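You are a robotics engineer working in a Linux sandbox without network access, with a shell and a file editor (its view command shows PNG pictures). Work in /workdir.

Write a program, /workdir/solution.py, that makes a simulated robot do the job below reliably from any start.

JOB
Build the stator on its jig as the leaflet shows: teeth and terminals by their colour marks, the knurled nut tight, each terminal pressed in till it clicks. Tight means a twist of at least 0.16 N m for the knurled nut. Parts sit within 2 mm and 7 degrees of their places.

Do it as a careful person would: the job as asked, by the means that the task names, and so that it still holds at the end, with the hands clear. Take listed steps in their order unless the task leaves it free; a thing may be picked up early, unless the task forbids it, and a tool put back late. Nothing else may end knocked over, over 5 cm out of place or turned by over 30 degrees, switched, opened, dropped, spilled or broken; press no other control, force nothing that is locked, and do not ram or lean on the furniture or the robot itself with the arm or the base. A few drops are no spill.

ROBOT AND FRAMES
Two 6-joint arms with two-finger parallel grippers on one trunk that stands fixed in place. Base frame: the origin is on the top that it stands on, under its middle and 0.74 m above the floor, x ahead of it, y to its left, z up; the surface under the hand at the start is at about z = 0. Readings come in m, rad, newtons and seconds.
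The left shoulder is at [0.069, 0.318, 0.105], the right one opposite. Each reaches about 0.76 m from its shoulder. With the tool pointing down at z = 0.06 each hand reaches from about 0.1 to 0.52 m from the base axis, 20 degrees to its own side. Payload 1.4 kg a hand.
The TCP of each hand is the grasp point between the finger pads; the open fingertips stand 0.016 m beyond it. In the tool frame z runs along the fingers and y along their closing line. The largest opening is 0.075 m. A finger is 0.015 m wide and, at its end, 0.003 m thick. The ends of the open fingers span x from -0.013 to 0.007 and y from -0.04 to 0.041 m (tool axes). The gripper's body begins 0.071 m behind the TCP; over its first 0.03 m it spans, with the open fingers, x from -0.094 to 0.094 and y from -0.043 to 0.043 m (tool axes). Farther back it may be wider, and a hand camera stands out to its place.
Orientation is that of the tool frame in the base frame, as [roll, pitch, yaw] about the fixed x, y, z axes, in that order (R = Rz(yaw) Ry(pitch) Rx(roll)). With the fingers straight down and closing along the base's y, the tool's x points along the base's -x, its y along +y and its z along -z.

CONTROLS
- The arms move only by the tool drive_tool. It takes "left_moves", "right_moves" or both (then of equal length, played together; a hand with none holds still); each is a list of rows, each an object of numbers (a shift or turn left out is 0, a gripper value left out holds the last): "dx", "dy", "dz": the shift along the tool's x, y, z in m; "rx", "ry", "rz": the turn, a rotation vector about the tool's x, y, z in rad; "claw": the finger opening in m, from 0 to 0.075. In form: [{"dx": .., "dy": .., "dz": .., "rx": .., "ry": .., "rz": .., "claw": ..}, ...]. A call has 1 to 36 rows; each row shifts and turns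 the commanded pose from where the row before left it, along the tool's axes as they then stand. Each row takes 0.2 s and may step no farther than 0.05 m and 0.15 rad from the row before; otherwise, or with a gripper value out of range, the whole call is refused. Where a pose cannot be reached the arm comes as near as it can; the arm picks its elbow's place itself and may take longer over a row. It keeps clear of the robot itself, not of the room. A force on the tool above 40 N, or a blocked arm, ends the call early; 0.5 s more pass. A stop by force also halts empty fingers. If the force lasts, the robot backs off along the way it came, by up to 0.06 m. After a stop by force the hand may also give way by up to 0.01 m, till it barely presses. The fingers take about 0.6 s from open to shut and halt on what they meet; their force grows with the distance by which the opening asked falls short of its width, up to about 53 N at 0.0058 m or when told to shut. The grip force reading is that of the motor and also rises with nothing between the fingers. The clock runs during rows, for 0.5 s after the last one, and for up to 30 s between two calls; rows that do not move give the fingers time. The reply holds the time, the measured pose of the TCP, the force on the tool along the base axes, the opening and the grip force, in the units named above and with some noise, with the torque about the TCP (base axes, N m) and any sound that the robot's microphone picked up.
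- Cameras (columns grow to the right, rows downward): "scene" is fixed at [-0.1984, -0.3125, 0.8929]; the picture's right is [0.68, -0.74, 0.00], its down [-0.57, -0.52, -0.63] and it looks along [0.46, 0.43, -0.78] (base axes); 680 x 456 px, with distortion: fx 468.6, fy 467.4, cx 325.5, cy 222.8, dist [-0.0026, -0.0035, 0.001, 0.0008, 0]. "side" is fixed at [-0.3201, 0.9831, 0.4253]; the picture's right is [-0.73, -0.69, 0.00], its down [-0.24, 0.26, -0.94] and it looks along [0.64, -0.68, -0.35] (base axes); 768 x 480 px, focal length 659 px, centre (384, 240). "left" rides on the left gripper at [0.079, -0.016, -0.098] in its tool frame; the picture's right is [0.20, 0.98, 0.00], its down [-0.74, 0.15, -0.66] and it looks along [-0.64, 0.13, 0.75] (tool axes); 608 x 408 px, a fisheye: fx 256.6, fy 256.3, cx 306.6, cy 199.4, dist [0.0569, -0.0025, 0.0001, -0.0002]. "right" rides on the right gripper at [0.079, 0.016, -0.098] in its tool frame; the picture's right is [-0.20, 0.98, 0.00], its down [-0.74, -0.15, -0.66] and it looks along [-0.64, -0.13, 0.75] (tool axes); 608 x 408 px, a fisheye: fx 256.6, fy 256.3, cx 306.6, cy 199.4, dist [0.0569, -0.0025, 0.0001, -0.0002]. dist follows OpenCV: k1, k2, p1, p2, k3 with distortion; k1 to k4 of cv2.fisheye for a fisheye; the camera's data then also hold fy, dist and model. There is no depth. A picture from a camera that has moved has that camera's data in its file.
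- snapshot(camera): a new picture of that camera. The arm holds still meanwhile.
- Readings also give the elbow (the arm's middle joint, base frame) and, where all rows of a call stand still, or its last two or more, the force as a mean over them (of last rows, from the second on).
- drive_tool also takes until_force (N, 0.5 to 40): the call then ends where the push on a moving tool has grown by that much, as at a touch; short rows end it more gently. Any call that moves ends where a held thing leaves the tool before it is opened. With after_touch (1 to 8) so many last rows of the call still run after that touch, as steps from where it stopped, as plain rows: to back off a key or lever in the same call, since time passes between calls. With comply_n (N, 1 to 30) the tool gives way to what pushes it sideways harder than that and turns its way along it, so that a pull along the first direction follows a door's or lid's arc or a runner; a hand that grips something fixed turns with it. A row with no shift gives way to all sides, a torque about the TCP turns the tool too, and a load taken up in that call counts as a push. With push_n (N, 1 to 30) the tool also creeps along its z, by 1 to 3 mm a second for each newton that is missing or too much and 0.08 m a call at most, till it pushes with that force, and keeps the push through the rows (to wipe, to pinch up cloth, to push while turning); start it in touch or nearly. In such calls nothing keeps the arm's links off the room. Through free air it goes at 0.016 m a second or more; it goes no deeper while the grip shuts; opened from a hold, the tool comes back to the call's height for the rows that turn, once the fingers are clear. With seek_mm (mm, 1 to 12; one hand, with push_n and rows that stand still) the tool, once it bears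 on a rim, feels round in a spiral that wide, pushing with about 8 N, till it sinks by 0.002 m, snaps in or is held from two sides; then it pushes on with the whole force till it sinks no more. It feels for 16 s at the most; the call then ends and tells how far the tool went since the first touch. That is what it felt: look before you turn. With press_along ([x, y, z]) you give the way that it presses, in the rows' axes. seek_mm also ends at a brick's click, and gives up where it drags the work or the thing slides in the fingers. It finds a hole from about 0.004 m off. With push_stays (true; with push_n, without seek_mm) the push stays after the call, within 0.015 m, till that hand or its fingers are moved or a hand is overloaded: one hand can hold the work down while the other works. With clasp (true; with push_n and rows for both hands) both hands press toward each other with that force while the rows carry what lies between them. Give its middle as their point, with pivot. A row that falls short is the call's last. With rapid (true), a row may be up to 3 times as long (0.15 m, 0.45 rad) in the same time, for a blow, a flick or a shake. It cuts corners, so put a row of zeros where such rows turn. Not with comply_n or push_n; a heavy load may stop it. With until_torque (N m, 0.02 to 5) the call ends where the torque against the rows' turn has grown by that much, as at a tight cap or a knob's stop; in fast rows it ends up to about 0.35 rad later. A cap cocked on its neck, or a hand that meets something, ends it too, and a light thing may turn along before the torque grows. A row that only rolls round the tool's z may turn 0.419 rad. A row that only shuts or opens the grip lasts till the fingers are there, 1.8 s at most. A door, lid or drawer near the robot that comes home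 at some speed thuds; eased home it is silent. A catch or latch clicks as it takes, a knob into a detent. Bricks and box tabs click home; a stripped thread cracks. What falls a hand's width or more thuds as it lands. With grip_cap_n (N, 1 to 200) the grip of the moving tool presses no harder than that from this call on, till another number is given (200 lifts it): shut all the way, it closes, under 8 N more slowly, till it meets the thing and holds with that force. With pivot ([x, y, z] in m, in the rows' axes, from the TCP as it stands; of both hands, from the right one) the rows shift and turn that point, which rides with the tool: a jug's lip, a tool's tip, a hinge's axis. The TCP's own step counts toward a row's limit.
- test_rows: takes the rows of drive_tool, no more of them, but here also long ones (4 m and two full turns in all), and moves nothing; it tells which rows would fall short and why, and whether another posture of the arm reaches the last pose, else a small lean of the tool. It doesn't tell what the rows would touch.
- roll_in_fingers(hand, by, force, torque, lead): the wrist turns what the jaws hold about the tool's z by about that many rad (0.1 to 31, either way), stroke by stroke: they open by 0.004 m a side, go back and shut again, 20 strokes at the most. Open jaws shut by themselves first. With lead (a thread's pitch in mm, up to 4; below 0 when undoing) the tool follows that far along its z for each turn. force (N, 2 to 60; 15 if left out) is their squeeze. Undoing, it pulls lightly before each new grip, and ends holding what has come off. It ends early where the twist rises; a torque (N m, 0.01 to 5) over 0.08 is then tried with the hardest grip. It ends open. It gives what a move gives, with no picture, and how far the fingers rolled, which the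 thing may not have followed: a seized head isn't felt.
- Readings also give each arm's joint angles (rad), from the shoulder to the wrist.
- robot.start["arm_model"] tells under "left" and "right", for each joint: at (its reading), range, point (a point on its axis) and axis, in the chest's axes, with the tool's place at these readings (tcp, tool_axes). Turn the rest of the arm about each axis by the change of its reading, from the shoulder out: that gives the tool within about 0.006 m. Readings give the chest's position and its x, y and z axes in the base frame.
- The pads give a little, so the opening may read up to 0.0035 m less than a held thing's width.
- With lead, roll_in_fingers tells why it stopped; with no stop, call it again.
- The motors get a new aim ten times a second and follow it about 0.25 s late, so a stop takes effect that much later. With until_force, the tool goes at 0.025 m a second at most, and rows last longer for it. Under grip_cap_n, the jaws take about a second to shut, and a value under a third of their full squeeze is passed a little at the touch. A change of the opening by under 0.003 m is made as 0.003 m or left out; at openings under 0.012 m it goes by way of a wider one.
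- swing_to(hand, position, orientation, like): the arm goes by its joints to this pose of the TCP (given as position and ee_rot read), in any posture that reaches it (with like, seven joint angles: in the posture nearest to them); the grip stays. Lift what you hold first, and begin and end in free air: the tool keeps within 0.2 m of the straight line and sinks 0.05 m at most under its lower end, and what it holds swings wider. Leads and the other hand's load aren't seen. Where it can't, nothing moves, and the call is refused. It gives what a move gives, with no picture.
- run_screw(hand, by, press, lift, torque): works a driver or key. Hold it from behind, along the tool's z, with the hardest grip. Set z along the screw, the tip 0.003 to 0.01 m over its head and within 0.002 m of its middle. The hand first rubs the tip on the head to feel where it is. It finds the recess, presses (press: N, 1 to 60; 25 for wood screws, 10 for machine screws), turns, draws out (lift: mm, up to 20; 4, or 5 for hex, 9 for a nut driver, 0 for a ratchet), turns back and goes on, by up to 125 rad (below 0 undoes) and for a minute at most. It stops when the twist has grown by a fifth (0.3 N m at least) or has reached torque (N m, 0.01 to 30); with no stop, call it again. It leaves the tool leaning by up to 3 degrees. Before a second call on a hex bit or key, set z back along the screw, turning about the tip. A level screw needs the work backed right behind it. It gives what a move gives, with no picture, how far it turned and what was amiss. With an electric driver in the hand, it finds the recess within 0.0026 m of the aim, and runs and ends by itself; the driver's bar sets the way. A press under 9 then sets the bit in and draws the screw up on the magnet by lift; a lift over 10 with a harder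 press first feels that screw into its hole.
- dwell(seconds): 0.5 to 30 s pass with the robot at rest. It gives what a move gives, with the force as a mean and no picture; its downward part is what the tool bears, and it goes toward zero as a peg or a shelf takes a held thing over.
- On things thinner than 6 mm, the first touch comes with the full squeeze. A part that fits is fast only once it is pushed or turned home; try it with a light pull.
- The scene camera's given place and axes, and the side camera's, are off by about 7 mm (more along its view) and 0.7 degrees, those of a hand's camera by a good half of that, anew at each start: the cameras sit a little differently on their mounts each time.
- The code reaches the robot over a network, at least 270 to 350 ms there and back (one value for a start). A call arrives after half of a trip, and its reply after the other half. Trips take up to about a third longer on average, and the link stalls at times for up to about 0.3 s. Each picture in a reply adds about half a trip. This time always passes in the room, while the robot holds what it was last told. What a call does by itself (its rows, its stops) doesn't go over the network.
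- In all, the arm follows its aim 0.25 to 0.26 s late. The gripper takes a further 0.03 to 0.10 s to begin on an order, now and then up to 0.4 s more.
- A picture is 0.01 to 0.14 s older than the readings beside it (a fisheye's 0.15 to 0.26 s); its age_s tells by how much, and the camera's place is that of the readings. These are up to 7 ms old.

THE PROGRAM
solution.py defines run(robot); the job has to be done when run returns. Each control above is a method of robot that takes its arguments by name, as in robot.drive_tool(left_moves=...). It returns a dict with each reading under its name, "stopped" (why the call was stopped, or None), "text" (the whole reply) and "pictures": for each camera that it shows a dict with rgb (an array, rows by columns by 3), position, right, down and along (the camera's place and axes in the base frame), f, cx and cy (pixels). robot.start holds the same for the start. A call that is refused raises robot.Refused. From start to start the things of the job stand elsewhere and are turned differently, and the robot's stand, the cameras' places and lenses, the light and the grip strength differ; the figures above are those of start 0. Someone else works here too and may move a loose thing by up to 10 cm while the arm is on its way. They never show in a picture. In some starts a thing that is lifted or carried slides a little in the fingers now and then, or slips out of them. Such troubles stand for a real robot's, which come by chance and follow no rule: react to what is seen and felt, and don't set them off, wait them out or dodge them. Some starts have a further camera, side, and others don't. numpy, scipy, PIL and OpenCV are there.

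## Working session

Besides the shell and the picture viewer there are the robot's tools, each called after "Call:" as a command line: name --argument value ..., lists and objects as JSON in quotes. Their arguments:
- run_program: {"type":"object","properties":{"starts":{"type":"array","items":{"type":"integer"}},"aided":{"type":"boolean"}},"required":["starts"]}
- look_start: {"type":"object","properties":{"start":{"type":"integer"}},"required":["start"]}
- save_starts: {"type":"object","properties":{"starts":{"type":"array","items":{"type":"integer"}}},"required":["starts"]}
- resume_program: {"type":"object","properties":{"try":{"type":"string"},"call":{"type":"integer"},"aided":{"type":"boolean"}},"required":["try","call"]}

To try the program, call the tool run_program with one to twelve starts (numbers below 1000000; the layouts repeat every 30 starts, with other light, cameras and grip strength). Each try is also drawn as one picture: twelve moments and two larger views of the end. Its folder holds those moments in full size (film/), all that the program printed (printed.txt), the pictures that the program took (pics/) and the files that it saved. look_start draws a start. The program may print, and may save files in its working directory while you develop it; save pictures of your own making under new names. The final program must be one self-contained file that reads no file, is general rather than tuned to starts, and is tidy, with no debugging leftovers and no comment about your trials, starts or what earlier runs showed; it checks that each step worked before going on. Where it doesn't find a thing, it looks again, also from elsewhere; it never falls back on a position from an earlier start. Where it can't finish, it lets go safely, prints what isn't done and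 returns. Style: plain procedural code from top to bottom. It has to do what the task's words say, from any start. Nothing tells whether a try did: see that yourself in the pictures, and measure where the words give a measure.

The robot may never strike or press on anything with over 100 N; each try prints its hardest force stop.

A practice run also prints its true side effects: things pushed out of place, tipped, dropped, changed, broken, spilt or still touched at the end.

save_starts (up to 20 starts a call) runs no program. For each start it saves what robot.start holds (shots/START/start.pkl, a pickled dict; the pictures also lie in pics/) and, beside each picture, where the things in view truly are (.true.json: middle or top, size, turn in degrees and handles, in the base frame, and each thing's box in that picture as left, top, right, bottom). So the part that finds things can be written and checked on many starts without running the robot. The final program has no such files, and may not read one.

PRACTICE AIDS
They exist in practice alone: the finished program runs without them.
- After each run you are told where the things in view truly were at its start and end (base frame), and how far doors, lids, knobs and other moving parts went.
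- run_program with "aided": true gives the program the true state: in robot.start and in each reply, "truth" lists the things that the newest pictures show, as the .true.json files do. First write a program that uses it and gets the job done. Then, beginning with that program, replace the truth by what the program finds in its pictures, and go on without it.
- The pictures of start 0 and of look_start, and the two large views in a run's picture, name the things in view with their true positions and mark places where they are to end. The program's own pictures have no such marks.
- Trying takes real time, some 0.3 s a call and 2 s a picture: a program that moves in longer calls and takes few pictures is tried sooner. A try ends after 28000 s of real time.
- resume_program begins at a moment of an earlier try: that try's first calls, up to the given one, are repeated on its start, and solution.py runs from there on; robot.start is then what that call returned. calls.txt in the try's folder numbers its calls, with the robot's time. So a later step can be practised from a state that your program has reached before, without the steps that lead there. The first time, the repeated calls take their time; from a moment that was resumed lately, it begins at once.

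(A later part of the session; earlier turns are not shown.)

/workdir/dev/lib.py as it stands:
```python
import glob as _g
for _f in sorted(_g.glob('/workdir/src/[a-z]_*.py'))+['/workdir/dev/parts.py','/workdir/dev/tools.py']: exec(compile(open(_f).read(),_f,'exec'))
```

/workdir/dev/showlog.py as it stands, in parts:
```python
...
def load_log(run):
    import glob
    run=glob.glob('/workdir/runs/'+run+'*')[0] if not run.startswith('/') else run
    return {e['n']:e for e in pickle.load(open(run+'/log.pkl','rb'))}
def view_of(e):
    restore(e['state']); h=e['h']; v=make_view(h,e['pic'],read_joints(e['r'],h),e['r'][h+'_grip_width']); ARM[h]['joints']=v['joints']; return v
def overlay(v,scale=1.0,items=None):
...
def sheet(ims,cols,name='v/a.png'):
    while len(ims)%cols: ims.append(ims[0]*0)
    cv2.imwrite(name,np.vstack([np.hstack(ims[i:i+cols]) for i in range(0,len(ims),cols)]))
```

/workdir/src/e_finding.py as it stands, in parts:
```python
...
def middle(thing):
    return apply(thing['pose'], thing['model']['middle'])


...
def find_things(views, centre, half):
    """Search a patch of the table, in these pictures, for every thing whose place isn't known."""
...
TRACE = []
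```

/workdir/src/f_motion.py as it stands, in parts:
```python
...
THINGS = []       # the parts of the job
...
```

```bash
cd /workdir; for s in 76 80 61 68; do echo == $s; awk '/FOCUS/{p=1} p' runs/039_start$s/debug.txt | grep -vE "travel|home|rivals|every row" | sed 's/np.float64//g; s/array//g; s/{} t None F None w None//' | cut -c1-200 | head -48; done
```

```text
== 76
[68] FOCUS red tooth [0.1444 0.2969 0.0177]
[68] PLAN left blue tooth [0.166  0.2407 0.0311] (np.int64(0), np.int64(7)) 1.253
[70]   call test_rows left  {'left hand would fall short': "row 12 (row 12: the arm would meet the robot's body; short by 0.029 m and 0.017 rad; no clear posture reaches the last pose from here; it do
[70] MISHAP the left arm would meet the robot on its way to the blue tooth
[70] PLAN left blue tooth [0.166  0.2407 0.0311] (np.int64(0), np.int64(1)) 1.512
[71]   call test_rows left  {'left hand would fall short': "row 11, 12 (row 11: the arm would meet the robot's body; short by 0.007 m and 0.017 rad; no clear posture reaches the last pose from here; i
[71] MISHAP the left arm would meet the robot on its way to the blue tooth
[71] PLAN left blue tooth [0.166  0.2407 0.0311] (np.int64(0), np.int64(5)) 1.888
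[74] inspect blue tooth 0.583 0.821 (-1.9 2.8 1.9 | -0.0 -0.0 -0.3) T[0.163,0.243,0.031]-9/0
[77] inspect blue tooth 0.534 0.876 (0.3 0.2 -0.3 | -0.1 -0.1 0.9) T[0.163,0.243,0.031]-9/0
[77] grip off (0.2 -0.0 -0.7 | 0.0 -0.2 -0.9)
[78] shut 0.012 0.013 57.0
[80] load 0 [0.61 0.61] [0.86 0.86] (-0.1 -0.2 0.4 | -0.4 -0.0 0.2)
[82] load 0 [0.52 0.53] [0.81 0.8 ] (0.0 0.1 -0.8 | -0.3 0.0 -0.0)
[84] down 0.0 [-0.0004 -0.0002  0.0034] [0.8, 3.3, 3.8]
[89] inspect blue tooth 0.567 0.787 (-0.2 0.4 -0.8 | -0.1 -0.1 -1.2) T[0.117,0.607,0.031]-150/0
[91]   call drive_tool right {} t 190.1 F [-2.5, -8.4, -1.7] w 0.045 {'right hand out of reach, approached as far as the arm can': 'row 26 (row 26: the arm would meet the other arm; short by 0.018 m a
[93]   call drive_tool right {} t 192.1 F [0.8, 5.4, 1.7] w 0.045 {'right hand out of reach, approached as far as the arm can': 'row 1 (row 1: the arm would meet the other arm; short by 0.005 m and 0.
[94] inspect red tooth 0.111 0.665 (-0.8 7.0 53.2 | -178.9 -2.5 4.8) T[0.136,0.303,0.031]164/0
[94] MISHAP the red tooth isn't where it was seen
[95]   call drive_tool right {} t 194.1 F [0.0, 0.4, 0.5] w 0.045 {'right hand out of reach, approached as far as the arm can': 'row 1 (row 1: the arm would meet the other arm; short by 0.007 m and 0.
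[96]   call drive_tool right {} t 195.4 F [2.7, 9.4, 1.5] w 0.045 {'right hand out of reach, approached as far as the arm can': 'row 1 (row 1: the arm would meet the other arm; short by 0.012 m and 0.
[97]   call drive_tool right {} t 196.8 F [1.2, 2.6, 0.1] w 0.045 {'right hand out of reach, approached as far as the arm can': 'row 1 (row 1: the arm would meet the other arm; short by 0.021 m and 0.
[98]   call drive_tool right {} t 198.1 F [0.6, 2.9, 0.5] w 0.045 {'right hand out of reach, approached as far as the arm can': 'row 1 (row 1: the arm would meet the other arm; short by 0.022 m and 0.
[107] search [('red tooth', ([0.119, 0.318, 0.009]), (0.83))]
[107] nudges [((5.4), 'l'), ((5.5), 'l'), ((5.7), 'l'), ((5.8), 'l'), ((6.1), 'l'), ((6.2), 'l'), ((6.6), 'l'), ((6.7), 'l')] 9
[108]   call test_rows left  {'left hand would fall short': "row 9, 10, 11, 12, 13, 14 (row 9: the arm would meet the robot's body; short by 0.017 m and 0.209 rad; no clear posture reaches the last po
[109]   call test_rows left  {'left hand would fall short': "row 10, 11 (row 10: the arm would meet the robot's body; short by 0.017 m and 0.087 rad; no clear posture reaches the last pose from here; 
[110]   call test_rows left  {'left hand would fall short': "row 10, 11, 12, 13, 14 (row 10: the arm would meet the robot's body; short by 0.018 m and 0.227 rad; no clear posture reaches the last pose
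[111]   call test_rows left  {'left hand would fall short': "row 13, 14 (row 13: the arm would meet the robot's body; short by 0.008 m and 0.0 rad; no clear posture reaches the last pose from here; it
[112]   call test_rows left  {'left hand would fall short': "row 8, 9, 10, 11, 12, 13, 14 (row 8: the arm would meet the robot's body; short by 0.02 m and 0.297 rad; no clear posture reaches the last 
[113]   call test_rows left  {'left hand would fall short': "row 13, 14 (row 13: the arm would meet the robot's body; short by 0.027 m and 0.0 rad; no clear posture reaches the last pose from here)"}
[114]   call test_rows left  {'left hand would fall short': "row 9, 10, 11, 12, 13, 14 (row 9: the arm would meet the robot's body; short by 0.017 m and 0.209 rad; another posture of the arm reaches t
[115]   call test_rows left  {'left hand would fall short': "row 10, 11 (row 10: the arm would meet the robot's body; short by 0.017 m and 0.087 rad; another posture of the arm reaches the last pose)"
[116]   call test_rows left  {'left hand would fall short': "row 10, 11 (row 10: the arm would meet the robot's body; short by 0.018 m and 0.122 rad; another posture of the arm reaches the last pose)"
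[116] Traceback (most recent call last):
  File "solution.py", line 2319, in run
    dbg('PLAN',step['hand'],t['name'],middle(t),step['grip'],step['cost'])
               ~~~~^^^^^^^^
TypeError: 'NoneType' object is not subscriptable

[116] END t 216.1
== 80
[68] FOCUS blue terminal [ 0.1272 -0.3204  0.0058]
[68] nudges [((1.0), 'r'), ((1.1), 'r'), ((1.1), 'r'), ((1.3), 'r'), ((1.4), 'r'), ((1.5), 'r'), ((1.7), 'r'), ((1.7), 'r')] 69
[69]   call test_rows right  {'right hand would fall short': "row 11, 12 (row 11: the arm would meet the robot's body; short by 0.017 m and 0.122 rad; another posture of the arm reaches the last pose)
[70]   call test_rows right  {'right hand would fall short': "row 11, 12 (row 11: the arm would meet the robot's body; short by 0.009 m and 0.087 rad; another posture of the arm reaches the last pose)
[71]   call test_rows right  {'right hand would fall short': "row 11, 12 (row 11: the arm would meet the robot's body; short by 0.013 m and 0.122 rad; another posture of the arm reaches the last pose)
[72]   call test_rows right  {'right hand would fall short': "row 12 (row 12: the arm would meet the robot's body; short by 0.023 m and 0.0 rad; another posture of the arm reaches the last pose)"}
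[73]   call test_rows right  {'right hand would fall short': "row 11, 12 (row 11: the arm would meet the robot's body; short by 0.01 m and 0.052 rad; another posture of the arm reaches the last pose)"
[74]   call test_rows right  {'right hand would fall short': "row 11, 12, 13 (row 11: the arm would meet the robot's body; short by 0.03 m and 0.0 rad; another posture of the arm reaches the last pose
[75]   call test_rows right  {'right hand would fall short': "row 11, 12 (row 11: the arm would meet the robot's body; short by 0.004 m and 0.017 rad; another posture of the arm reaches the last pose)
[76] NUDGE right blue terminal [ 0.127 -0.32   0.006] [0.033 0.079 0.   ] [-0.38  0.66 -0.64]
[78] inspect blue terminal 0.0 0.0 (0.0 0.0 -0.0 | 0.0 -0.0 -0.0) 
[78] MISHAP the blue terminal isn't where it was seen
[88] search [('blue terminal', ([ 0.127, -0.321,  0.006]), (1.08))]
[88] nudges [((1.0), 'r'), ((1.1), 'r'), ((1.2), 'r'), ((1.2), 'r'), ((1.5), 'r'), ((1.6), 'r'), ((1.8), 'r'), ((1.8), 'r')] 68
[89]   call test_rows right  {'right hand would fall short': "row 11, 12 (row 11: the arm would meet the robot's body; short by 0.009 m and 0.07 rad; another posture of the arm reaches the last pose)"
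[90]   call test_rows right  {'right hand would fall short': "row 10, 11 (row 10: the arm would meet the robot's body; short by 0.013 m and 0.07 rad; another posture of the arm reaches the last pose)"
[91]   call test_rows right  {'right hand would fall short': "row 10, 11, 12, 13, 14 (row 10: the arm would meet the robot's body; short by 0.02 m and 0.244 rad; another posture of the arm reaches the
[92]   call test_rows right  {'right hand would fall short': "row 12 (row 12: the arm would meet the robot's body; short by 0.023 m and 0.0 rad; another posture of the arm reaches the last pose)"}
[93]   call test_rows right  {'right hand would fall short': "row 11 (row 11: the arm would meet the robot's body; short by 0.014 m and 0.122 rad; another posture of the arm reaches the last pose)"}
[94]   call test_rows right  {'right hand would fall short': "row 11, 12 (row 11: the arm would meet the robot's body; short by 0.004 m and 0.052 rad; another posture of the arm reaches the last pose)
[95] NUDGE right blue terminal [ 0.127 -0.321  0.006] [0.033 0.079 0.   ] [-0.38  0.66 -0.64]
[97] inspect blue terminal 0.0 0.0 (-0.0 -0.0 -0.0 | -0.0 -0.0 0.0) 
[97] MISHAP the blue terminal isn't where it was seen
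[107] search [('blue terminal', ([ 0.127, -0.321,  0.006]), (1.09))]
[107] nudges [((0.9), 'r'), ((1.1), 'r'), ((1.3), 'r'), ((1.3), 'r'), ((1.6), 'r'), ((1.7), 'r'), ((1.8), 'r'), ((1.8), 'r')] 68
[108]   call test_rows right  {'right hand would fall short': "row 10, 11 (row 10: the arm would meet the robot's body; short by 0.014 m and 0.087 rad; another posture of the arm reaches the last pose
[109]   call test_rows right  {'right hand would fall short': "row 11, 12 (row 11: the arm would meet the robot's body; short by 0.01 m and 0.07 rad; another posture of the arm reaches the last pose)"
[110]   call test_rows right  {'right hand would fall short': "row 10, 11, 12, 13, 14 (row 10: the arm would meet the robot's body; short by 0.022 m and 0.279 rad; another posture of the arm reaches t
[111]   call test_rows right  {'right hand would fall short': "row 10, 11 (row 10: the arm would meet the robot's body; short by 0.005 m and 0.035 rad; another posture of the arm reaches the last pose
[112]   call test_rows right  {'right hand would fall short': "row 11 (row 11: the arm would meet the robot's body; short by 0.013 m and 0.122 rad; another posture of the arm reaches the last pose)"}
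[113]   call test_rows right  {'right hand would fall short': "row 11, 12 (row 11: the arm would meet the robot's body; short by 0.004 m and 0.052 rad; another posture of the arm reaches the last pose
[114]   call test_rows right  {'right hand would fall short': "row 10, 11, 12 (row 10: the arm would meet the robot's body; short by 0.015 m and 0.105 rad; another posture of the arm reaches the last 
[115]   call test_rows right  {'right hand would fall short': "row 11, 12 (row 11: the arm would meet the robot's body; short by 0.007 m and 0.087 rad; another posture of the arm reaches the last pose
[116]   call test_rows right  {'right hand would fall short': "row 11, 12 (row 11: the arm would meet the robot's body; short by 0.014 m and 0.14 rad; another posture of the arm reaches the last pose)
[117]   call test_rows right  {'right hand would fall short': "row 11, 12, 13, 14 (row 11: the arm would meet the robot's body; short by 0.016 m and 0.209 rad; no clear posture reaches the last pose f
[118] NUDGE right blue terminal [ 0.127 -0.321  0.006] [0.033 0.079 0.   ] [-0.56  0.32 -0.77]
[120] inspect blue terminal 0.0 0.0 (0.0 0.0 0.0 | 0.0 -0.0 -0.0) 
[120] MISHAP the blue terminal isn't where it was seen
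[130] search [('blue terminal', ([ 0.127, -0.321,  0.006]), (1.12))]
[130] nudges [((0.9), 'r'), ((1.1), 'r'), ((1.2), 'r'), ((1.2), 'r'), ((1.4), 'r'), ((1.7), 'r'), ((1.7), 'r'), ((1.8), 'r')] 68
[131]   call test_rows right  {'right hand would fall short': "row 11, 12 (row 11: the arm would meet the robot's body; short by 0.01 m and 0.07 rad; another posture of the arm reaches the last pose)"
[132]   call test_rows right  {'right hand would fall short': "row 10, 11 (row 10: the arm would meet the robot's body; short by 0.016 m and 0.087 rad; another posture of the arm reaches the last pose
[133]   call test_rows right  {'right hand would fall short': "row 10, 11 (row 10: the arm would meet the robot's body; short by 0.007 m and 0.035 rad; another posture of the arm reaches the last pose
[134]   call test_rows right  {'right hand would fall short': "row 10, 11, 12, 13, 14 (row 10: the arm would meet the robot's body; short by 0.023 m and 0.297 rad; another posture of the arm reaches t
[135]   call test_rows right  {'right hand would fall short': "row 10, 11 (row 10: the arm would meet the robot's body; short by 0.003 m and 0.017 rad; another posture of the arm reaches the last pose
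[136]   call test_rows right  {'right hand would fall short': "row 11, 12 (row 11: the arm would meet the robot's body; short by 0.015 m and 0.157 rad; another posture of the arm reaches the last pose
[137]   call test_rows right  {'right hand would fall short': "row 11, 12 (row 11: the arm would meet the robot's body; short by 0.004 m and 0.052 rad; another posture of the arm reaches the last pose
[138] NUDGE right blue terminal [ 0.127 -0.321  0.006] [0.06 0.06 0.  ] [-0.38  0.66 -0.64]
== 61
[68] FOCUS blue tooth [0.1116 0.3571 0.0314]
[68] PLAN left red tooth [0.1194 0.4187 0.0314] (np.int64(0), np.int64(5)) 1.267
[72] inspect red tooth 0.495 0.931 (-0.3 0.6 1.9 | 0.1 -0.1 0.6) T[0.135,0.413,0.031]116/0
[75] inspect red tooth 0.391 0.952 (0.5 0.5 0.4 | 0.0 -0.0 -0.3) T[0.135,0.413,0.031]116/0
[75] grip off (0.3 0.7 -0.5 | -0.2 -0.2 0.5)
[76] shut 0.012 0.013 59.1
[78] load 0 [0.44 0.44] [0.94 0.94] (0.9 -0.2 -0.4 | -0.0 -0.5 -0.2)
[80] load 0 [0.49 0.48] [0.93 0.93] (-0.1 0.1 0.1 | -0.1 -0.0 -0.2)
[83] down 0.0 [-0.0003  0.0002  0.0055] [0.8, 2.3, 4.1]
[88] inspect red tooth 0.529 0.94 (0.0 -0.2 0.9 | 0.0 -0.3 0.0) T[0.147,0.657,0.031]121/0
[88] nudges [((1.1), 'l'), ((1.2), 'l'), ((2.2), 'l'), ((2.5), 'l'), ((2.7), 'l'), ((3.1), 'l'), ((3.4), 'l'), ((3.6), 'l')] 30
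[89] NUDGE left blue tooth [0.112 0.357 0.031] [0.    0.085 0.   ] [-0.66  0.38 -0.64]
[91] inspect blue tooth 0.44 0.926 (-0.2 -1.6 4.1 | -0.1 -0.0 -1.7) T[0.127,0.352,0.031]-85/0
[93] down 0.0 [0.0004 0.0002 0.0001] [0.5, 0.1, -0.1]
[94] down 0.003 [-0.0009  0.0001 -0.0018] [0.8, 0.6, 2.1]
[95] down 0.006 [-0.0008  0.0003 -0.0019] [1.1, -0.6, 3.2]
[96] pushed (-1.0 -0.3 0.8 | -0.1 -0.0 -0.1) [0.2, 1.2, 0.5]
[106] search [('blue tooth', ([0.083, 0.445, 0.02 ]), (0.89))]
[108] inspect blue tooth 0.51 0.799 (-1.4 3.9 3.3 | 2.7 2.0 -4.9) T[0.099,0.443,0.01]31/90
[110] inspect blue tooth 0.462 0.819 (2.2 6.2 0.5 | 4.6 -1.2 1.1) T[0.099,0.443,0.01]31/90
[110] PLAN left blue tooth [0.0836 0.4491 0.0146] (np.int64(0), np.int64(15)) 1.327
[113] inspect blue tooth 0.553 0.876 (-0.6 -2.9 0.1 | 1.8 0.5 3.8) T[0.099,0.443,0.01]31/90
[116] down 0.0 [-0.0005 -0.0004  0.0004] [0.4, -2.9, 1.6]
[117] down 0.003 [-0.0007 -0.0006  0.0003] [-1.5, 0.7, 4.7]
[119] inspect blue tooth 0.51 0.875 (0.4 -0.3 -0.0 | -0.7 -0.0 0.1) T[0.099,0.443,0.01]31/90
[119] grip off (-0.3 -2.1 1.6 | 0.3 0.8 0.6)
[120] shut 0.011 0.013 59.0
[122] load 0 [0.59 0.6 ] [0.88 0.91] (0.8 0.6 -0.6 | 0.2 -0.6 1.6)
[124] load 0 [0.52 0.52] [0.91 0.9 ] (-0.2 0.8 -0.2 | 0.5 0.2 -0.2)
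[126] down 0.0 [0.0013 0.0011 0.0016] [-0.8, 0.1, 1.0]
[127] down 0.003 [0.0025 0.0017 0.0014] [-0.9, -0.5, 0.0]
[132] inspect blue tooth 0.507 0.931 (-1.3 1.1 -0.2 | -0.0 0.2 1.1) T[0.448,0.415,0.031]-91/0
[132] END t 248.5
== 68
[68] FOCUS blue terminal [ 0.1431 -0.2975  0.0059]
[70] inspect blue terminal 0.765 0.948 (0.1 -2.0 -2.0 | 0.4 0.1 0.0) 
[72] inspect blue terminal 0.763 0.925 (-1.9 1.4 -0.2 | 0.0 0.1 0.0) 
[72] PLAN right yellow terminal [ 0.1755 -0.3701  0.0057] (np.int64(1), np.int64(7)) 1.229
[75] inspect yellow terminal 0.71 0.982 (-3.7 0.2 2.0 | 0.6 0.0 0.0) 
[78] down 0.0 [ 0.0014 -0.0002  0.0003] [-0.9, 0.4, 4.9]
[79] down 0.003 [ 0.0012 -0.0005  0.0004] [-1.1, -0.3, 3.9]
[81] inspect yellow terminal 0.686 0.985 (-0.9 -0.3 -0.8 | -0.3 -0.0 0.0) 
[81] grip off (2.3 2.3 1.0 | -0.2 0.5 -0.7)
[82] shut 0.01 0.012 51.0
[84] load 0 [0.54 0.56] [0.98 0.98] (-0.2 -0.3 -0.7 | -0.0 0.0 -0.0)
[86] load 0 [0.46 0.47] [0.98 0.98] (0.3 0.0 0.2 | 0.0 0.0 0.0)
[88] down 0.0 [0.     0.0007 0.0089] [0.6, -0.6, 7.7]
[93] inspect yellow terminal 0.673 0.984 (-1.7 -1.2 0.7 | 1.3 -0.0 -0.0) 
[93] nudges [((0.9), 'r'), ((0.9), 'r'), ((0.9), 'r'), ((1.0), 'r'), ((1.1), 'r'), ((1.1), 'r'), ((1.4), 'r'), ((1.6), 'r')] 84
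[94] NUDGE right blue terminal [ 0.141 -0.299  0.008] [ 0.06 -0.06  0.  ] [-0.32 -0.56 -0.77]
[96] inspect blue terminal 0.461 0.942 (-2.9 -0.6 -1.0 | 0.5 0.0 -0.0) 
[99] down 0.0 [-0.     -0.0006  0.0016] [-1.2, -0.9, 0.9]
[100] down 0.003 [ 0.0012 -0.0004 -0.0017] [-0.8, 0.1, 2.8]
[101] down 0.006 [ 0.0011 -0.0002 -0.0019] [0.6, 0.0, 4.2]
[102] pushed (-2.4 -2.4 -0.5 | 0.1 -0.4 -0.1) [1.8, 0.4, 0.1]
[112] search [('blue terminal', ([ 0.156, -0.348,  0.006]), (1.0))]
[114] inspect blue terminal 0.753 0.958 (-3.7 0.2 -2.2 | 0.3 0.1 0.0) 
[116] inspect blue terminal 0.588 0.865 (-0.9 -0.1 0.2 | -0.2 0.0 0.0) 
[116] nudges [((0.2), 'r'), ((0.3), 'r'), ((0.4), 'r'), ((0.6), 'r'), ((0.6), 'r'), ((0.6), 'r'), ((0.7), 'r'), ((0.7), 'r')] 86
[117] NUDGE right blue terminal [ 0.154 -0.348  0.01 ] [-0.    -0.085  0.   ] [-0.41 -0.23 -0.88]
[119] inspect blue terminal 0.528 0.96 (0.9 -2.7 -2.0 | -2.7 0.0 -0.0) 
[122] down 0.0 [-0.0013  0.0006  0.0006] [-0.4, -0.2, 1.3]
[123] down 0.003 [-0.0012  0.0009  0.0001] [-0.4, -0.2, 7.4]
[124] pushed (7.2 -1.7 -1.7 | 0.5 1.7 -0.7) [0.9, 0.2, 1.6]
[134] search [('blue terminal', ([ 0.15 , -0.419,  0.006]), (0.99))]
[136] inspect blue terminal 0.719 0.963 (-3.8 1.8 -2.4 | -0.2 -0.0 -0.0) 
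[138] inspect blue terminal 0.634 0.926 (-0.8 -0.5 0.4 | -0.0 -0.0 -0.0) 
[138] PLAN right blue terminal [ 0.1478 -0.4183  0.0104] (np.int64(1), np.int64(17)) 1.113
[141] inspect blue terminal 0.597 0.962 (-0.4 1.5 2.4 | -0.1 0.0 0.0) 
[144] down 0.0 [ 0.0004 -0.0003  0.001 ] [-0.7, 0.6, 2.5]
[145] down 0.003 [ 0.0013 -0.0004  0.0008] [-0.4, -0.8, 5.8]
[147] inspect blue terminal 0.283 0.849 (-0.5 0.2 0.3 | -1.0 0.0 0.0) 
[147] grip off (-0.3 -0.6 0.8 | -0.5 0.1 -0.8)
[148] shut 0.01 0.012 50.7
[150] load 0 [0.36 0.34] [0.69 0.7 ] (-0.1 0.2 0.2 | -0.0 -0.0 0.0)
[152] load 0 [0.38 0.39] [0.87 0.87] (-0.1 0.1 0.1 | 0.0 -0.0 0.0)
[155] down 0.0 [ 0.0001 -0.      0.0097] [-2.0, 2.1, 10.5]
[160] inspect blue terminal 0.654 0.972 (-1.2 -0.4 -1.1 | 0.6 0.1 -0.0) 
[160] END t 316.1
```

```bash
cd /workdir && export OMP_NUM_THREADS=1 OPENBLAS_NUM_THREADS=1; cat > t76.py <<'E'
exec(open('dev/showlog.py').read())
L=load_log('039_start76'); print([n for n in L if n>95])
V=[view_of(e) for n,e in L.items() if 99<=n<=107]
t=[t for t in THINGS if t['pose'] is None]; print([x['name'] for x in t])
TRACE.clear(); find_things(V,[0.144,0.297],(0.17,0.17)); print([(x['name'],middle(x),x['merit']) for x in t])
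for r in TRACE: print(r)
sheet([overlay(v,1.0,[(x['model'],x['pose']) for x in t])[:330] for v in V],2)
E
python3 t76.py
```

```text
[100, 103, 105, 107]
['red tooth']
[('red tooth', array([0.1402, 0.3009, 0.0302]), np.float64(0.8973136162228039))]
('red tooth', array([0.1401, 0.3012, 0.0303]), np.float64(0.7836047790082911), np.float64(0.37034582567016816), np.True_, 1, np.float64(169.33100636618002))
('red tooth', array([0.1402, 0.301 , 0.0302]), np.float64(0.8021433223916913), np.float64(0.5406226765042296), np.True_, 1, np.float64(163.76586188039758))
('red tooth', array([0.1485, 0.3048, 0.0303]), np.float64(0.6047330240501358), np.float64(0.06691141341807558), np.True_, 1, np.float64(-36.619961225487586))
('red tooth', array([0.1402, 0.3009, 0.0302]), np.float64(0.798153247568915), np.float64(0.5780523171952379), np.True_, 1, np.float64(162.47550609763576))
```

View /workdir/v/a.png

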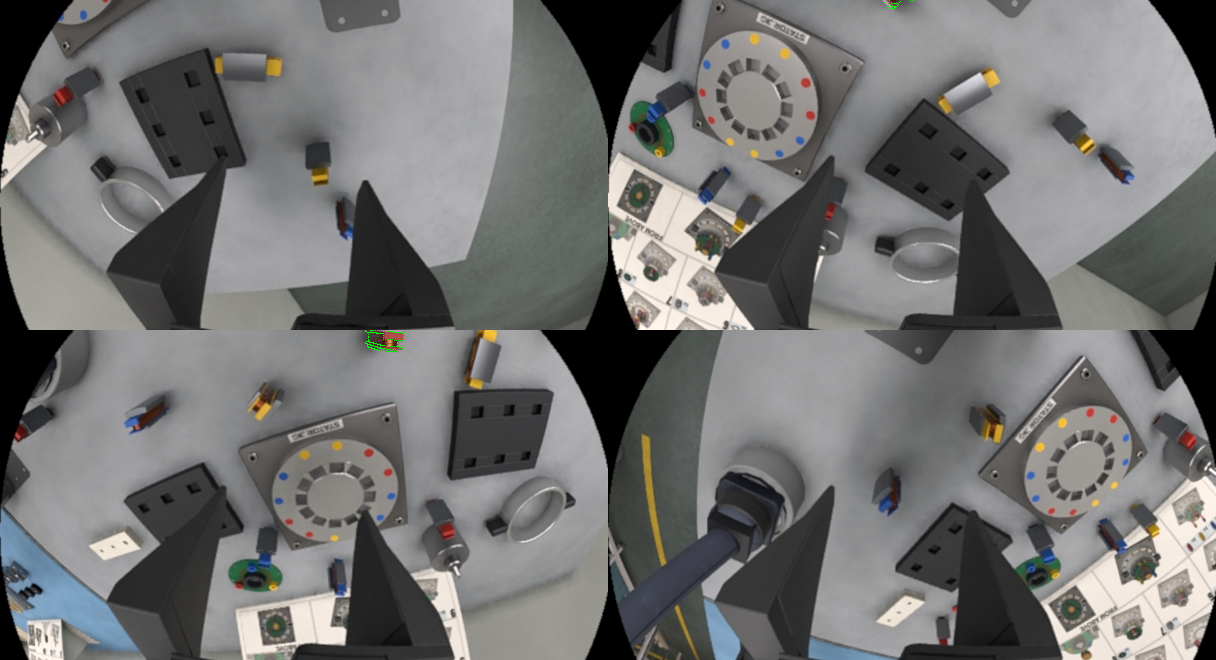

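```bash
cd /workdir; wc -l src/*; cat src/f_motion.py
```

```text
   124 src/a_geometry.py
   123 src/b_models.py
   188 src/c_vision.py
   136 src/d_calibration.py
   323 src/e_finding.py
   315 src/f_motion.py
    80 src/g_survey.py
   252 src/h_planning.py
   220 src/i_handling.py
   182 src/j_building.py
   156 src/k_nut.py
   136 src/l_job.py
  2235 total
# ---------------------------------------------------------------- keeping clear

THINGS = []       # the parts of the job
FIXTURES = []     # what else stands on the table
ARM = {hand: dict(opening=0.075, holds=None, grip=None, sag=np.zeros(6), way=np.zeros(6), push=0.0) for hand in SIDE}
FINGER = shape(fingers(0.0, [TIP])[:1], 4 * MM), shape(fingers(0.0, [ROOT])[:1], 9 * MM)
FINGER_BALLS = np.concatenate([np.c_[points, np.full(len(points), radius)] for part, radius in zip(FINGER, (0, 2 * MM))
                               for points in (part['edges'][:, 0], part['skin'], part['corners'][0])])
PALM_BALLS = np.r_[grid([-0.08, -0.046, -0.012], [-0.028, 0, 0.028], [-0.075], [0.023]),
                   [[-0.044, 0, -0.12, 0.036], [0.035, 0, -0.125, 0.02], [0.082, 0.016, -0.112, 0.02], [0.082, -0.016, -0.112, 0.02]]]


def body(solids, pose):
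    return dict(model=shape(solids, 10 * MM), pose=pose)


def hand_balls(opening, rough=False):
    finger = FINGER_BALLS[::6] + [0, 0, 0, 3 * MM] if rough else FINGER_BALLS
    finger = finger + [0, opening / 2, 0, 0]
    return np.r_[finger, finger * [1, -1, 1, 1], PALM_BALLS]


def true_links(hand, q):
    return [foot_error(hand, ERROR[hand]) @ frame for frame in links(hand, q + ERROR[hand][:6])]


def link_balls(frames):
    """Balls along the upper arm (the first five), the forearm and the wrist."""
    shoulder, elbow, pitch, wrist, _ = frames
    points = [apply(shoulder, grid([0], [0], np.linspace(0, 0.264, 5))), apply(elbow, grid(np.linspace(0.06, 0.2, 3), [0], [0.05])),
              apply(pitch, grid([0], [0], [0, -0.04])), apply(wrist, np.zeros((1, 3)))]
    return np.concatenate(points, -2), np.r_[[0.04] * 8, 0.048, 0.048, 0.045]


def gap_to(bodies, points, radii=0.0, enough=0.03):
    """For each set of balls (sets x balls x 3), its least distance from the bodies."""
    radii = np.broadcast_to(radii, points.shape[:2])
    gap = np.full(points.shape[:2], enough)
    low, high = (points - radii[..., None]).min((0, 1)) - enough, (points + radii[..., None]).max((0, 1)) + enough
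    for other in bodies:
        corners = apply(other['pose'], np.concatenate(other['model']['corners']))
        if (corners.min(0) > high).any() or (corners.max(0) < low).any():
            continue
        near = np.maximum(corners.min(0) - points, points - corners.max(0)).max(-1) < np.minimum(gap + radii, radii + enough)
        planes = other['model']['planes']
        depth = apply(inv(other['pose']), points[near]) @ planes[..., :3].reshape(-1, 3).T + planes[..., 3].ravel()
        gap[near] = np.minimum(gap[near], depth.reshape(-1, *planes.shape[:2]).max(2).min(1) - radii[near])
    return gap.min(1)


def surroundings(*without):
    held = [arm['holds'] for arm in ARM.values()]
    return FIXTURES + [t for t in THINGS if t['pose'] is not None and not any(t is other for other in (*held, *without))]


def clearance(hand, q, opening, bodies, load=None, rough=False, floor=0.0):
    """For each posture, how near the arm, the hand and its load come to the bodies, the table and the arm itself."""
    frames, balls = true_links(hand, q), hand_balls(opening, rough)
    arm, arm_radii = link_balls(frames)
    if load is not None:
        balls = np.r_[np.c_[load, np.zeros(len(load))], balls]
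    points, radii = np.concatenate([apply(frames[-1], balls[:, :3]), arm[:, 5:]], 1), np.r_[balls[:, 3], arm_radii[5:]]
    palm = slice(-len(PALM_BALLS) - 6, -6)
    own = norm(points[:, palm, None] - arm[:, None, :5], axis=-1) - radii[palm, None] - arm_radii[:5]
    return np.min([gap_to(bodies, points, radii), (points[..., 2] - radii).min(1) - floor, own.min((1, 2))], axis=0)


def other_hand(hand):
    return 'left' if hand == 'right' else 'right'


def gap_between_arms(hand, q, other_q):
    sets = []
    for name, joints in ((hand, q), (other_hand(hand), other_q[None])):
        frames = true_links(name, joints)
        arm, radii = link_balls(frames)
        tool = apply(frames[-1], np.array([[-0.04, 0, -0.07], [0.08, 0, -0.1], [0, 0, 0.01]]))
        sets.append((np.concatenate([arm, tool], 1), np.r_[radii, 0.08, 0.03, 0.06]))
    (mine, my_radii), (theirs, their_radii) = sets
    return (norm(mine[:, :, None] - theirs[0], axis=-1) - my_radii[:, None] - their_radii).min((1, 2))


def load_points(hand):
    thing = ARM[hand]['holds']
    return None if thing is None else apply(ARM[hand]['grip'], thing['model']['outer'])


# ---------------------------------------------------------------- moving

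ROW_KEYS = ('dx', 'dy', 'dz', 'rx', 'ry', 'rz')
OVER_TEETH, OVER_ALL = 0.072, 0.13
CRUISE = dict(height=OVER_ALL)    # the hands travel above things that may have been moved or not seen yet
FRICTION = np.array([2.4, 4.8, 3.4, 2.5, 2.3, 2.2]) / 1000    # the angle by which each moving joint trails its aim
STIFFNESS = np.array([80, 80, 80, 10, 10, 10])    # of the joints, in N m per rad
SOUNDS = []


class Mishap(Exception):
    """A step went otherwise than planned and has to be planned anew."""


def read_joints(reply, hand):
    T = shift(*reply[hand + '_position'])
    T[:3, :3] = Rotation.from_euler('xyz', reply[hand + '_ee_rot']).as_matrix()
    return inverse(hand, T)


def note(reply, hand, guided=False):
    """Take in a reply. After a stop, or a move that the robot guided itself, its command is only roughly known."""
    arm = ARM[hand]
    arm.update(joints=read_joints(reply, hand), width=reply[hand + '_grip_width'], reply=reply)
    SOUNDS.append(reply.get('heard') or '')
    if guided or reply.get('stopped') or 'out of reach' in reply.get('text', ''):
        arm.update(aim=arm['joints'], sent=arm['joints'], push=0.0, adrift=True)
    if arm['holds'] and arm['opening'] == 0 and arm['width'] < 3 * MM:
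        thing, arm['holds'] = arm['holds'], None
        thing.update(pose=None, near=here(hand)[:3, 3], sure=False)
        raise Mishap(f"the {thing['name']} has slipped out of the fingers")
    return reply


def here(hand):
    return tool_pose(hand, ARM[hand]['joints'])


def rows_between(poses):
    return [dict(zip(ROW_KEYS, map(float, step))) for step in untwist(inv(poses[:-1]) @ poses[1:])]


def send(robot, hand, rows, **options):
    for first in range(0, len(rows), 36):
        try:
            reply = note(robot.drive_tool(**{hand + '_moves': rows[first:first + 36]}, **options), hand)
        except robot.Refused as refusal:
            note(ARM[hand]['reply'], hand, guided=True)
            raise Mishap(f'a move was refused: {refusal}')
        if reply['stopped']:
            break
    return reply


def drive(robot, hand, postures, opening=None, touching=False, push=0.0, **options):
    """Drive through these postures, one a row, making up for the joints' sag and friction. In free air the sag is measured anew.
    opening: taken up half way. push: how hard the held thing is pressed down; it is built up or let off before the move."""
    arm, aims = ARM[hand], [ARM[hand]['sent']]
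    ramp = np.linspace(arm['push'], push, 1 + int(np.ceil(abs(push - arm['push']) / 4)))[1:]
    postures = np.clip(np.r_[np.tile(arm['aim'], (len(ramp), 1)), postures], LOW + 0.01, HIGH - 0.01)
    steps = np.diff(np.r_[[arm['joints']], postures], axis=0)
    steps[0] *= np.abs(steps[0]) > 0.0012
    for posture, step, force in zip(postures, steps, np.r_[ramp, np.full(len(postures), push)]):
        arm['way'] = np.clip(arm['way'] + step / 0.0008, -1, 1)
        lead = FRICTION * arm['way'] - arm['sag'] + (force * pressing(hand, posture) if force else 0)
        aims.append(np.clip(posture + lead, LOW + 0.002, HIGH - 0.002))
    poses = forward(hand, np.array(aims))
    steps_of_tool = untwist(inv(poses[:-1]) @ poses[1:])
    pieces = np.ceil(np.maximum(norm(steps_of_tool[:, :3], axis=1) / 0.049, norm(steps_of_tool[:, 3:], axis=1) / 0.149) + 1e-9).astype(int)
    poses = forward(hand, np.concatenate([aims[:1]] + [np.linspace(a, b, n + (n > 1) + 1)[1:] for a, b, n in zip(aims, aims[1:], pieces)]))
    rows = rows_between(poses) + [dict(dx=0.0)]
    if opening is not None:
        rows[len(rows) // 2]['claw'] = arm['opening'] = float(opening)
    arm.update(aim=postures[-1], sent=aims[-1], push=push)
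    reply = send(robot, hand, rows, **options)
    SPY.servo.append((hand, touching, arm['holds'] and arm['holds']['kind'], arm['aim'], arm['sent'], arm['joints'], arm['way'], arm['sag'], steps[-3:], np.abs(steps).sum(0)))
    if not touching and not len(ramp):
        arm['sag'] = np.clip(arm['sag'] + (arm['joints'] - arm['aim']) * (1.0 if np.abs(steps).sum() > 0.3 else 0.6), -0.035, 0.035)
    return reply


def pressing(hand, q):
    """How far each joint's command has to lead to press the held thing straight down with one newton."""
    heights = (tool_pose(hand, q + 1e-5 * np.eye(7, 6)) @ ARM[hand]['grip'])[:, 2, 3]
    return (heights[6] - heights[:6]) / 1e-5 / STIFFNESS


def anchor(robot, hand):
    """Give the robot's command a known pose again."""
    arm = ARM[hand]
    aim = np.clip(arm['joints'] - arm['sag'], LOW + 0.01, HIGH - 0.01)
    T = forward(hand, aim)
    try:
        note(robot.swing_to(hand=hand, position=T[:3, 3].tolist(), orientation=Rotation.from_matrix(T[:3, :3]).as_euler('xyz').tolist(),
                            like=[float(q) for q in arm['reply'][hand + '_joint angles']]), hand)
        arm.update(aim=arm['joints'], sent=aim, adrift=False)
    except robot.Refused:
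        pass


def timed(hand, path, speed):
    """Postures along a fine path, a row's time apart, setting off and arriving gently."""
    poses = forward(hand, path)
    steps = untwist(inv(poses[:-1]) @ poses[1:])
    rows = np.maximum(norm(steps[:, :3], axis=1) / (0.2 * speed), norm(steps[:, 3:], axis=1) / min(0.14, 1.2 * speed))
    rows = np.r_[0, np.cumsum(rows + 1e-9)]
    count = int(np.ceil(rows[-1] + 1.2))
    pace = np.minimum(np.minimum(np.arange(count) + 1, count - np.arange(count) - 0.3) / 2, 1)
    while pace.sum() < rows[-1]:
        pace = np.insert(pace, len(pace) // 2, 1)
    return np.stack([np.interp(np.cumsum(pace) / pace.sum() * rows[-1], rows, q) for q in path.T], 1)


def through(corners, step=0.05):
    """A fine path through these postures, straight in the joints."""
    legs = [np.linspace(a, b, 2 + int(np.abs((b - a) * [1, 1, 1, 0.7, 0.7, 0.4]).max() / step))[1:] for a, b in zip(corners, corners[1:])]
    return np.concatenate([corners[:1]] + legs)


def perches(hand, q):
    """A posture and ever higher ones above it, drawn in and leaning out as far as need be."""
    T, found = forward(hand, q), [q]
    outward = rz(-SIDE[hand] * q[0])
    radius = (inv(foot(hand) @ outward) @ T)[0, 3]
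    for rise, pull in ((0.025, 0.0), (0.05, 0.1), (0.08, 0.3), (0.11, 0.6), (0.15, 1.0)):
        place = shift(*T[:3, 3]) @ outward @ shift((0.27 - radius) * pull, 0, rise)
        options = inverse(hand, place @ ry(-np.arange(0, 1.2, 0.06)) @ inv(shift(*T[:3, 3]) @ outward) @ T)
        found += list(options[slack(options) > 0.03][:1])
    return found


def route(hand, goal, opening):
    """The shortest way to a posture that keeps clear of everything, else the widest one."""
    start, bodies, load = ARM[hand]['aim'], surroundings(), load_points(hand)
    ups, downs = perches(hand, start), perches(hand, goal)
    underside = hand_balls(opening, True)[:, :3] if load is None else np.r_[hand_balls(opening, True)[:, :3], load]
    best = (-np.inf, None)
    for i, j in sorted(grid(range(len(ups)), range(len(downs))).tolist(), key=lambda pair: sum(pair) + 0.3 * max(pair)):
        path = through(np.array([start, ups[i], downs[j], goal]))
        tools = tool_pose(hand, path)
        from_ends, heights = tools[:, None, :3, 3] - tools[[0, -1], :3, 3], apply(tools, underside)[..., 2].min(1)
        margin = 0.2 * (heights + 5 * MM - np.minimum(CRUISE['height'], (heights[[0, -1]] + 0.6 * norm(from_ends[..., :2], axis=2)).min(1))).min()
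        if margin > best[0]:
            gaps = np.minimum(clearance(hand, path, opening, bodies, load, True, -0.005), gap_between_arms(hand, path, ARM[other_hand(hand)]['aim']))
            margin = min(margin, (gaps - np.minimum(0.02, (gaps[[0, -1]] + 0.15 * norm(from_ends, axis=2)).min(1) - 2 * MM)).min())
            best = max(best, (margin, path), key=lambda way: way[0])
        if best[0] >= 0:
            break
    return best[1], best[0]


def travel(robot, hand, goal, opening=None, speed=0.22):
    """Go to a posture through free air. False if the arm doesn't get there."""
    for _ in range(3 if np.isfinite(goal).all() else 0):
        if ARM[hand]['adrift']:
            anchor(robot, hand)
        path, margin = route(hand, goal, max(ARM[hand]['opening'], opening or 0))
        reply = drive(robot, hand, timed(hand, path, speed), opening)
        dbg('   travel', hand, round(margin * 1e3, 1), mm(inv(forward(hand, goal)) @ forward(hand, ARM[hand]['joints'])), (ARM[hand]['sag'] * 1e3).round())
        if reply['stopped']:
            CRUISE['height'] = OVER_ALL
        elif norm((forward(hand, ARM[hand]['joints']) - forward(hand, goal))[:3, 3]) < 0.012:
            return True
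    return False


def allowed(robot, hand, tools):
    """Whether the robot, which keeps well clear of itself, lets the hand travel to these poses."""
    park(robot, other_hand(hand))
    postures = joints_for(hand, tools)
    path = route(hand, postures[0], ARM[hand]['opening'])[0]
    poses = forward(hand, np.r_[[ARM[hand]['sent']], path[np.linspace(0, len(path) - 1, 12).astype(int)[1:]], postures[1:]])
    return 'would meet' not in robot.test_rows(**{hand + '_moves': rows_between(poses)})['text']


def go_to(robot, hand, pose, opening=None):
    """Travel to a pose of the tool, with the other arm out of the way."""
    park(robot, other_hand(hand))
    if not travel(robot, hand, joints_for(hand, pose), opening):
        raise Mishap(f"the {hand} hand doesn't get to its place")


def glide(robot, hand, *poses, speed=0.08, **options):
    """Move the tool in short straight lines through these true poses."""
    corners = np.array([ARM[hand]['aim']] + [joints_for(hand, T) for T in poses])
    corners = corners[np.isfinite(corners).all(1)]
    path = [corners[:1]]
    for a, b in zip(forward(hand, corners), forward(hand, corners[1:])):
        path.append(inverse(hand, a @ twist(np.outer(untwist(inv(a) @ b), np.linspace(0.1, 1, 10)))))
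    path = np.concatenate(path)
    path = np.clip(path[np.isfinite(path).all(1)], LOW + 0.002, HIGH - 0.002)
    return drive(robot, hand, timed(hand, path, speed) if len(path) > 1 else path, **options)


def home_in(robot, hand, pose, within=0.7 * MM, tries=3, speed=0.05, point=(0.0, 0.0, 0.01)):
    """Move to a pose and correct till a point in the tool frame has come to rest near enough to its place."""
    for _ in range(tries):
        glide(robot, hand, pose, speed=speed)
        miss = apply(here(hand), np.array(point)) - apply(pose, np.array(point))
        dbg('   home', (miss * 1e3).round(1))
        if norm(miss * [1, 1, 0.6]) < within:
            break
    return norm(miss)


def set_opening(robot, hand, opening):
    ARM[hand]['opening'] = opening
    return send(robot, hand, [dict(claw=float(opening)), dict(dx=0.0)])


def look(robot, hand):
    return make_view(hand, robot.snapshot(camera=hand)['pictures'][hand], ARM[hand]['joints'], ARM[hand]['width'])


def posture(hand, heading, radius, height, lean):
    """The tool at a heading (outward is positive) and distance from the arm's foot, leaning out."""
    return inverse(hand, foot(hand) @ rz(heading * SIDE[hand]) @ shift(radius, 0, height) @ ry(-lean) @ DOWN)


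def parked(hand):
    return posture(hand, 0.9, 0.24, 0.2, 0.3)


def park(robot, hand):
    if np.abs(parked(hand) - ARM[hand]['aim']).max() > 0.05:
        travel(robot, hand, parked(hand))
```

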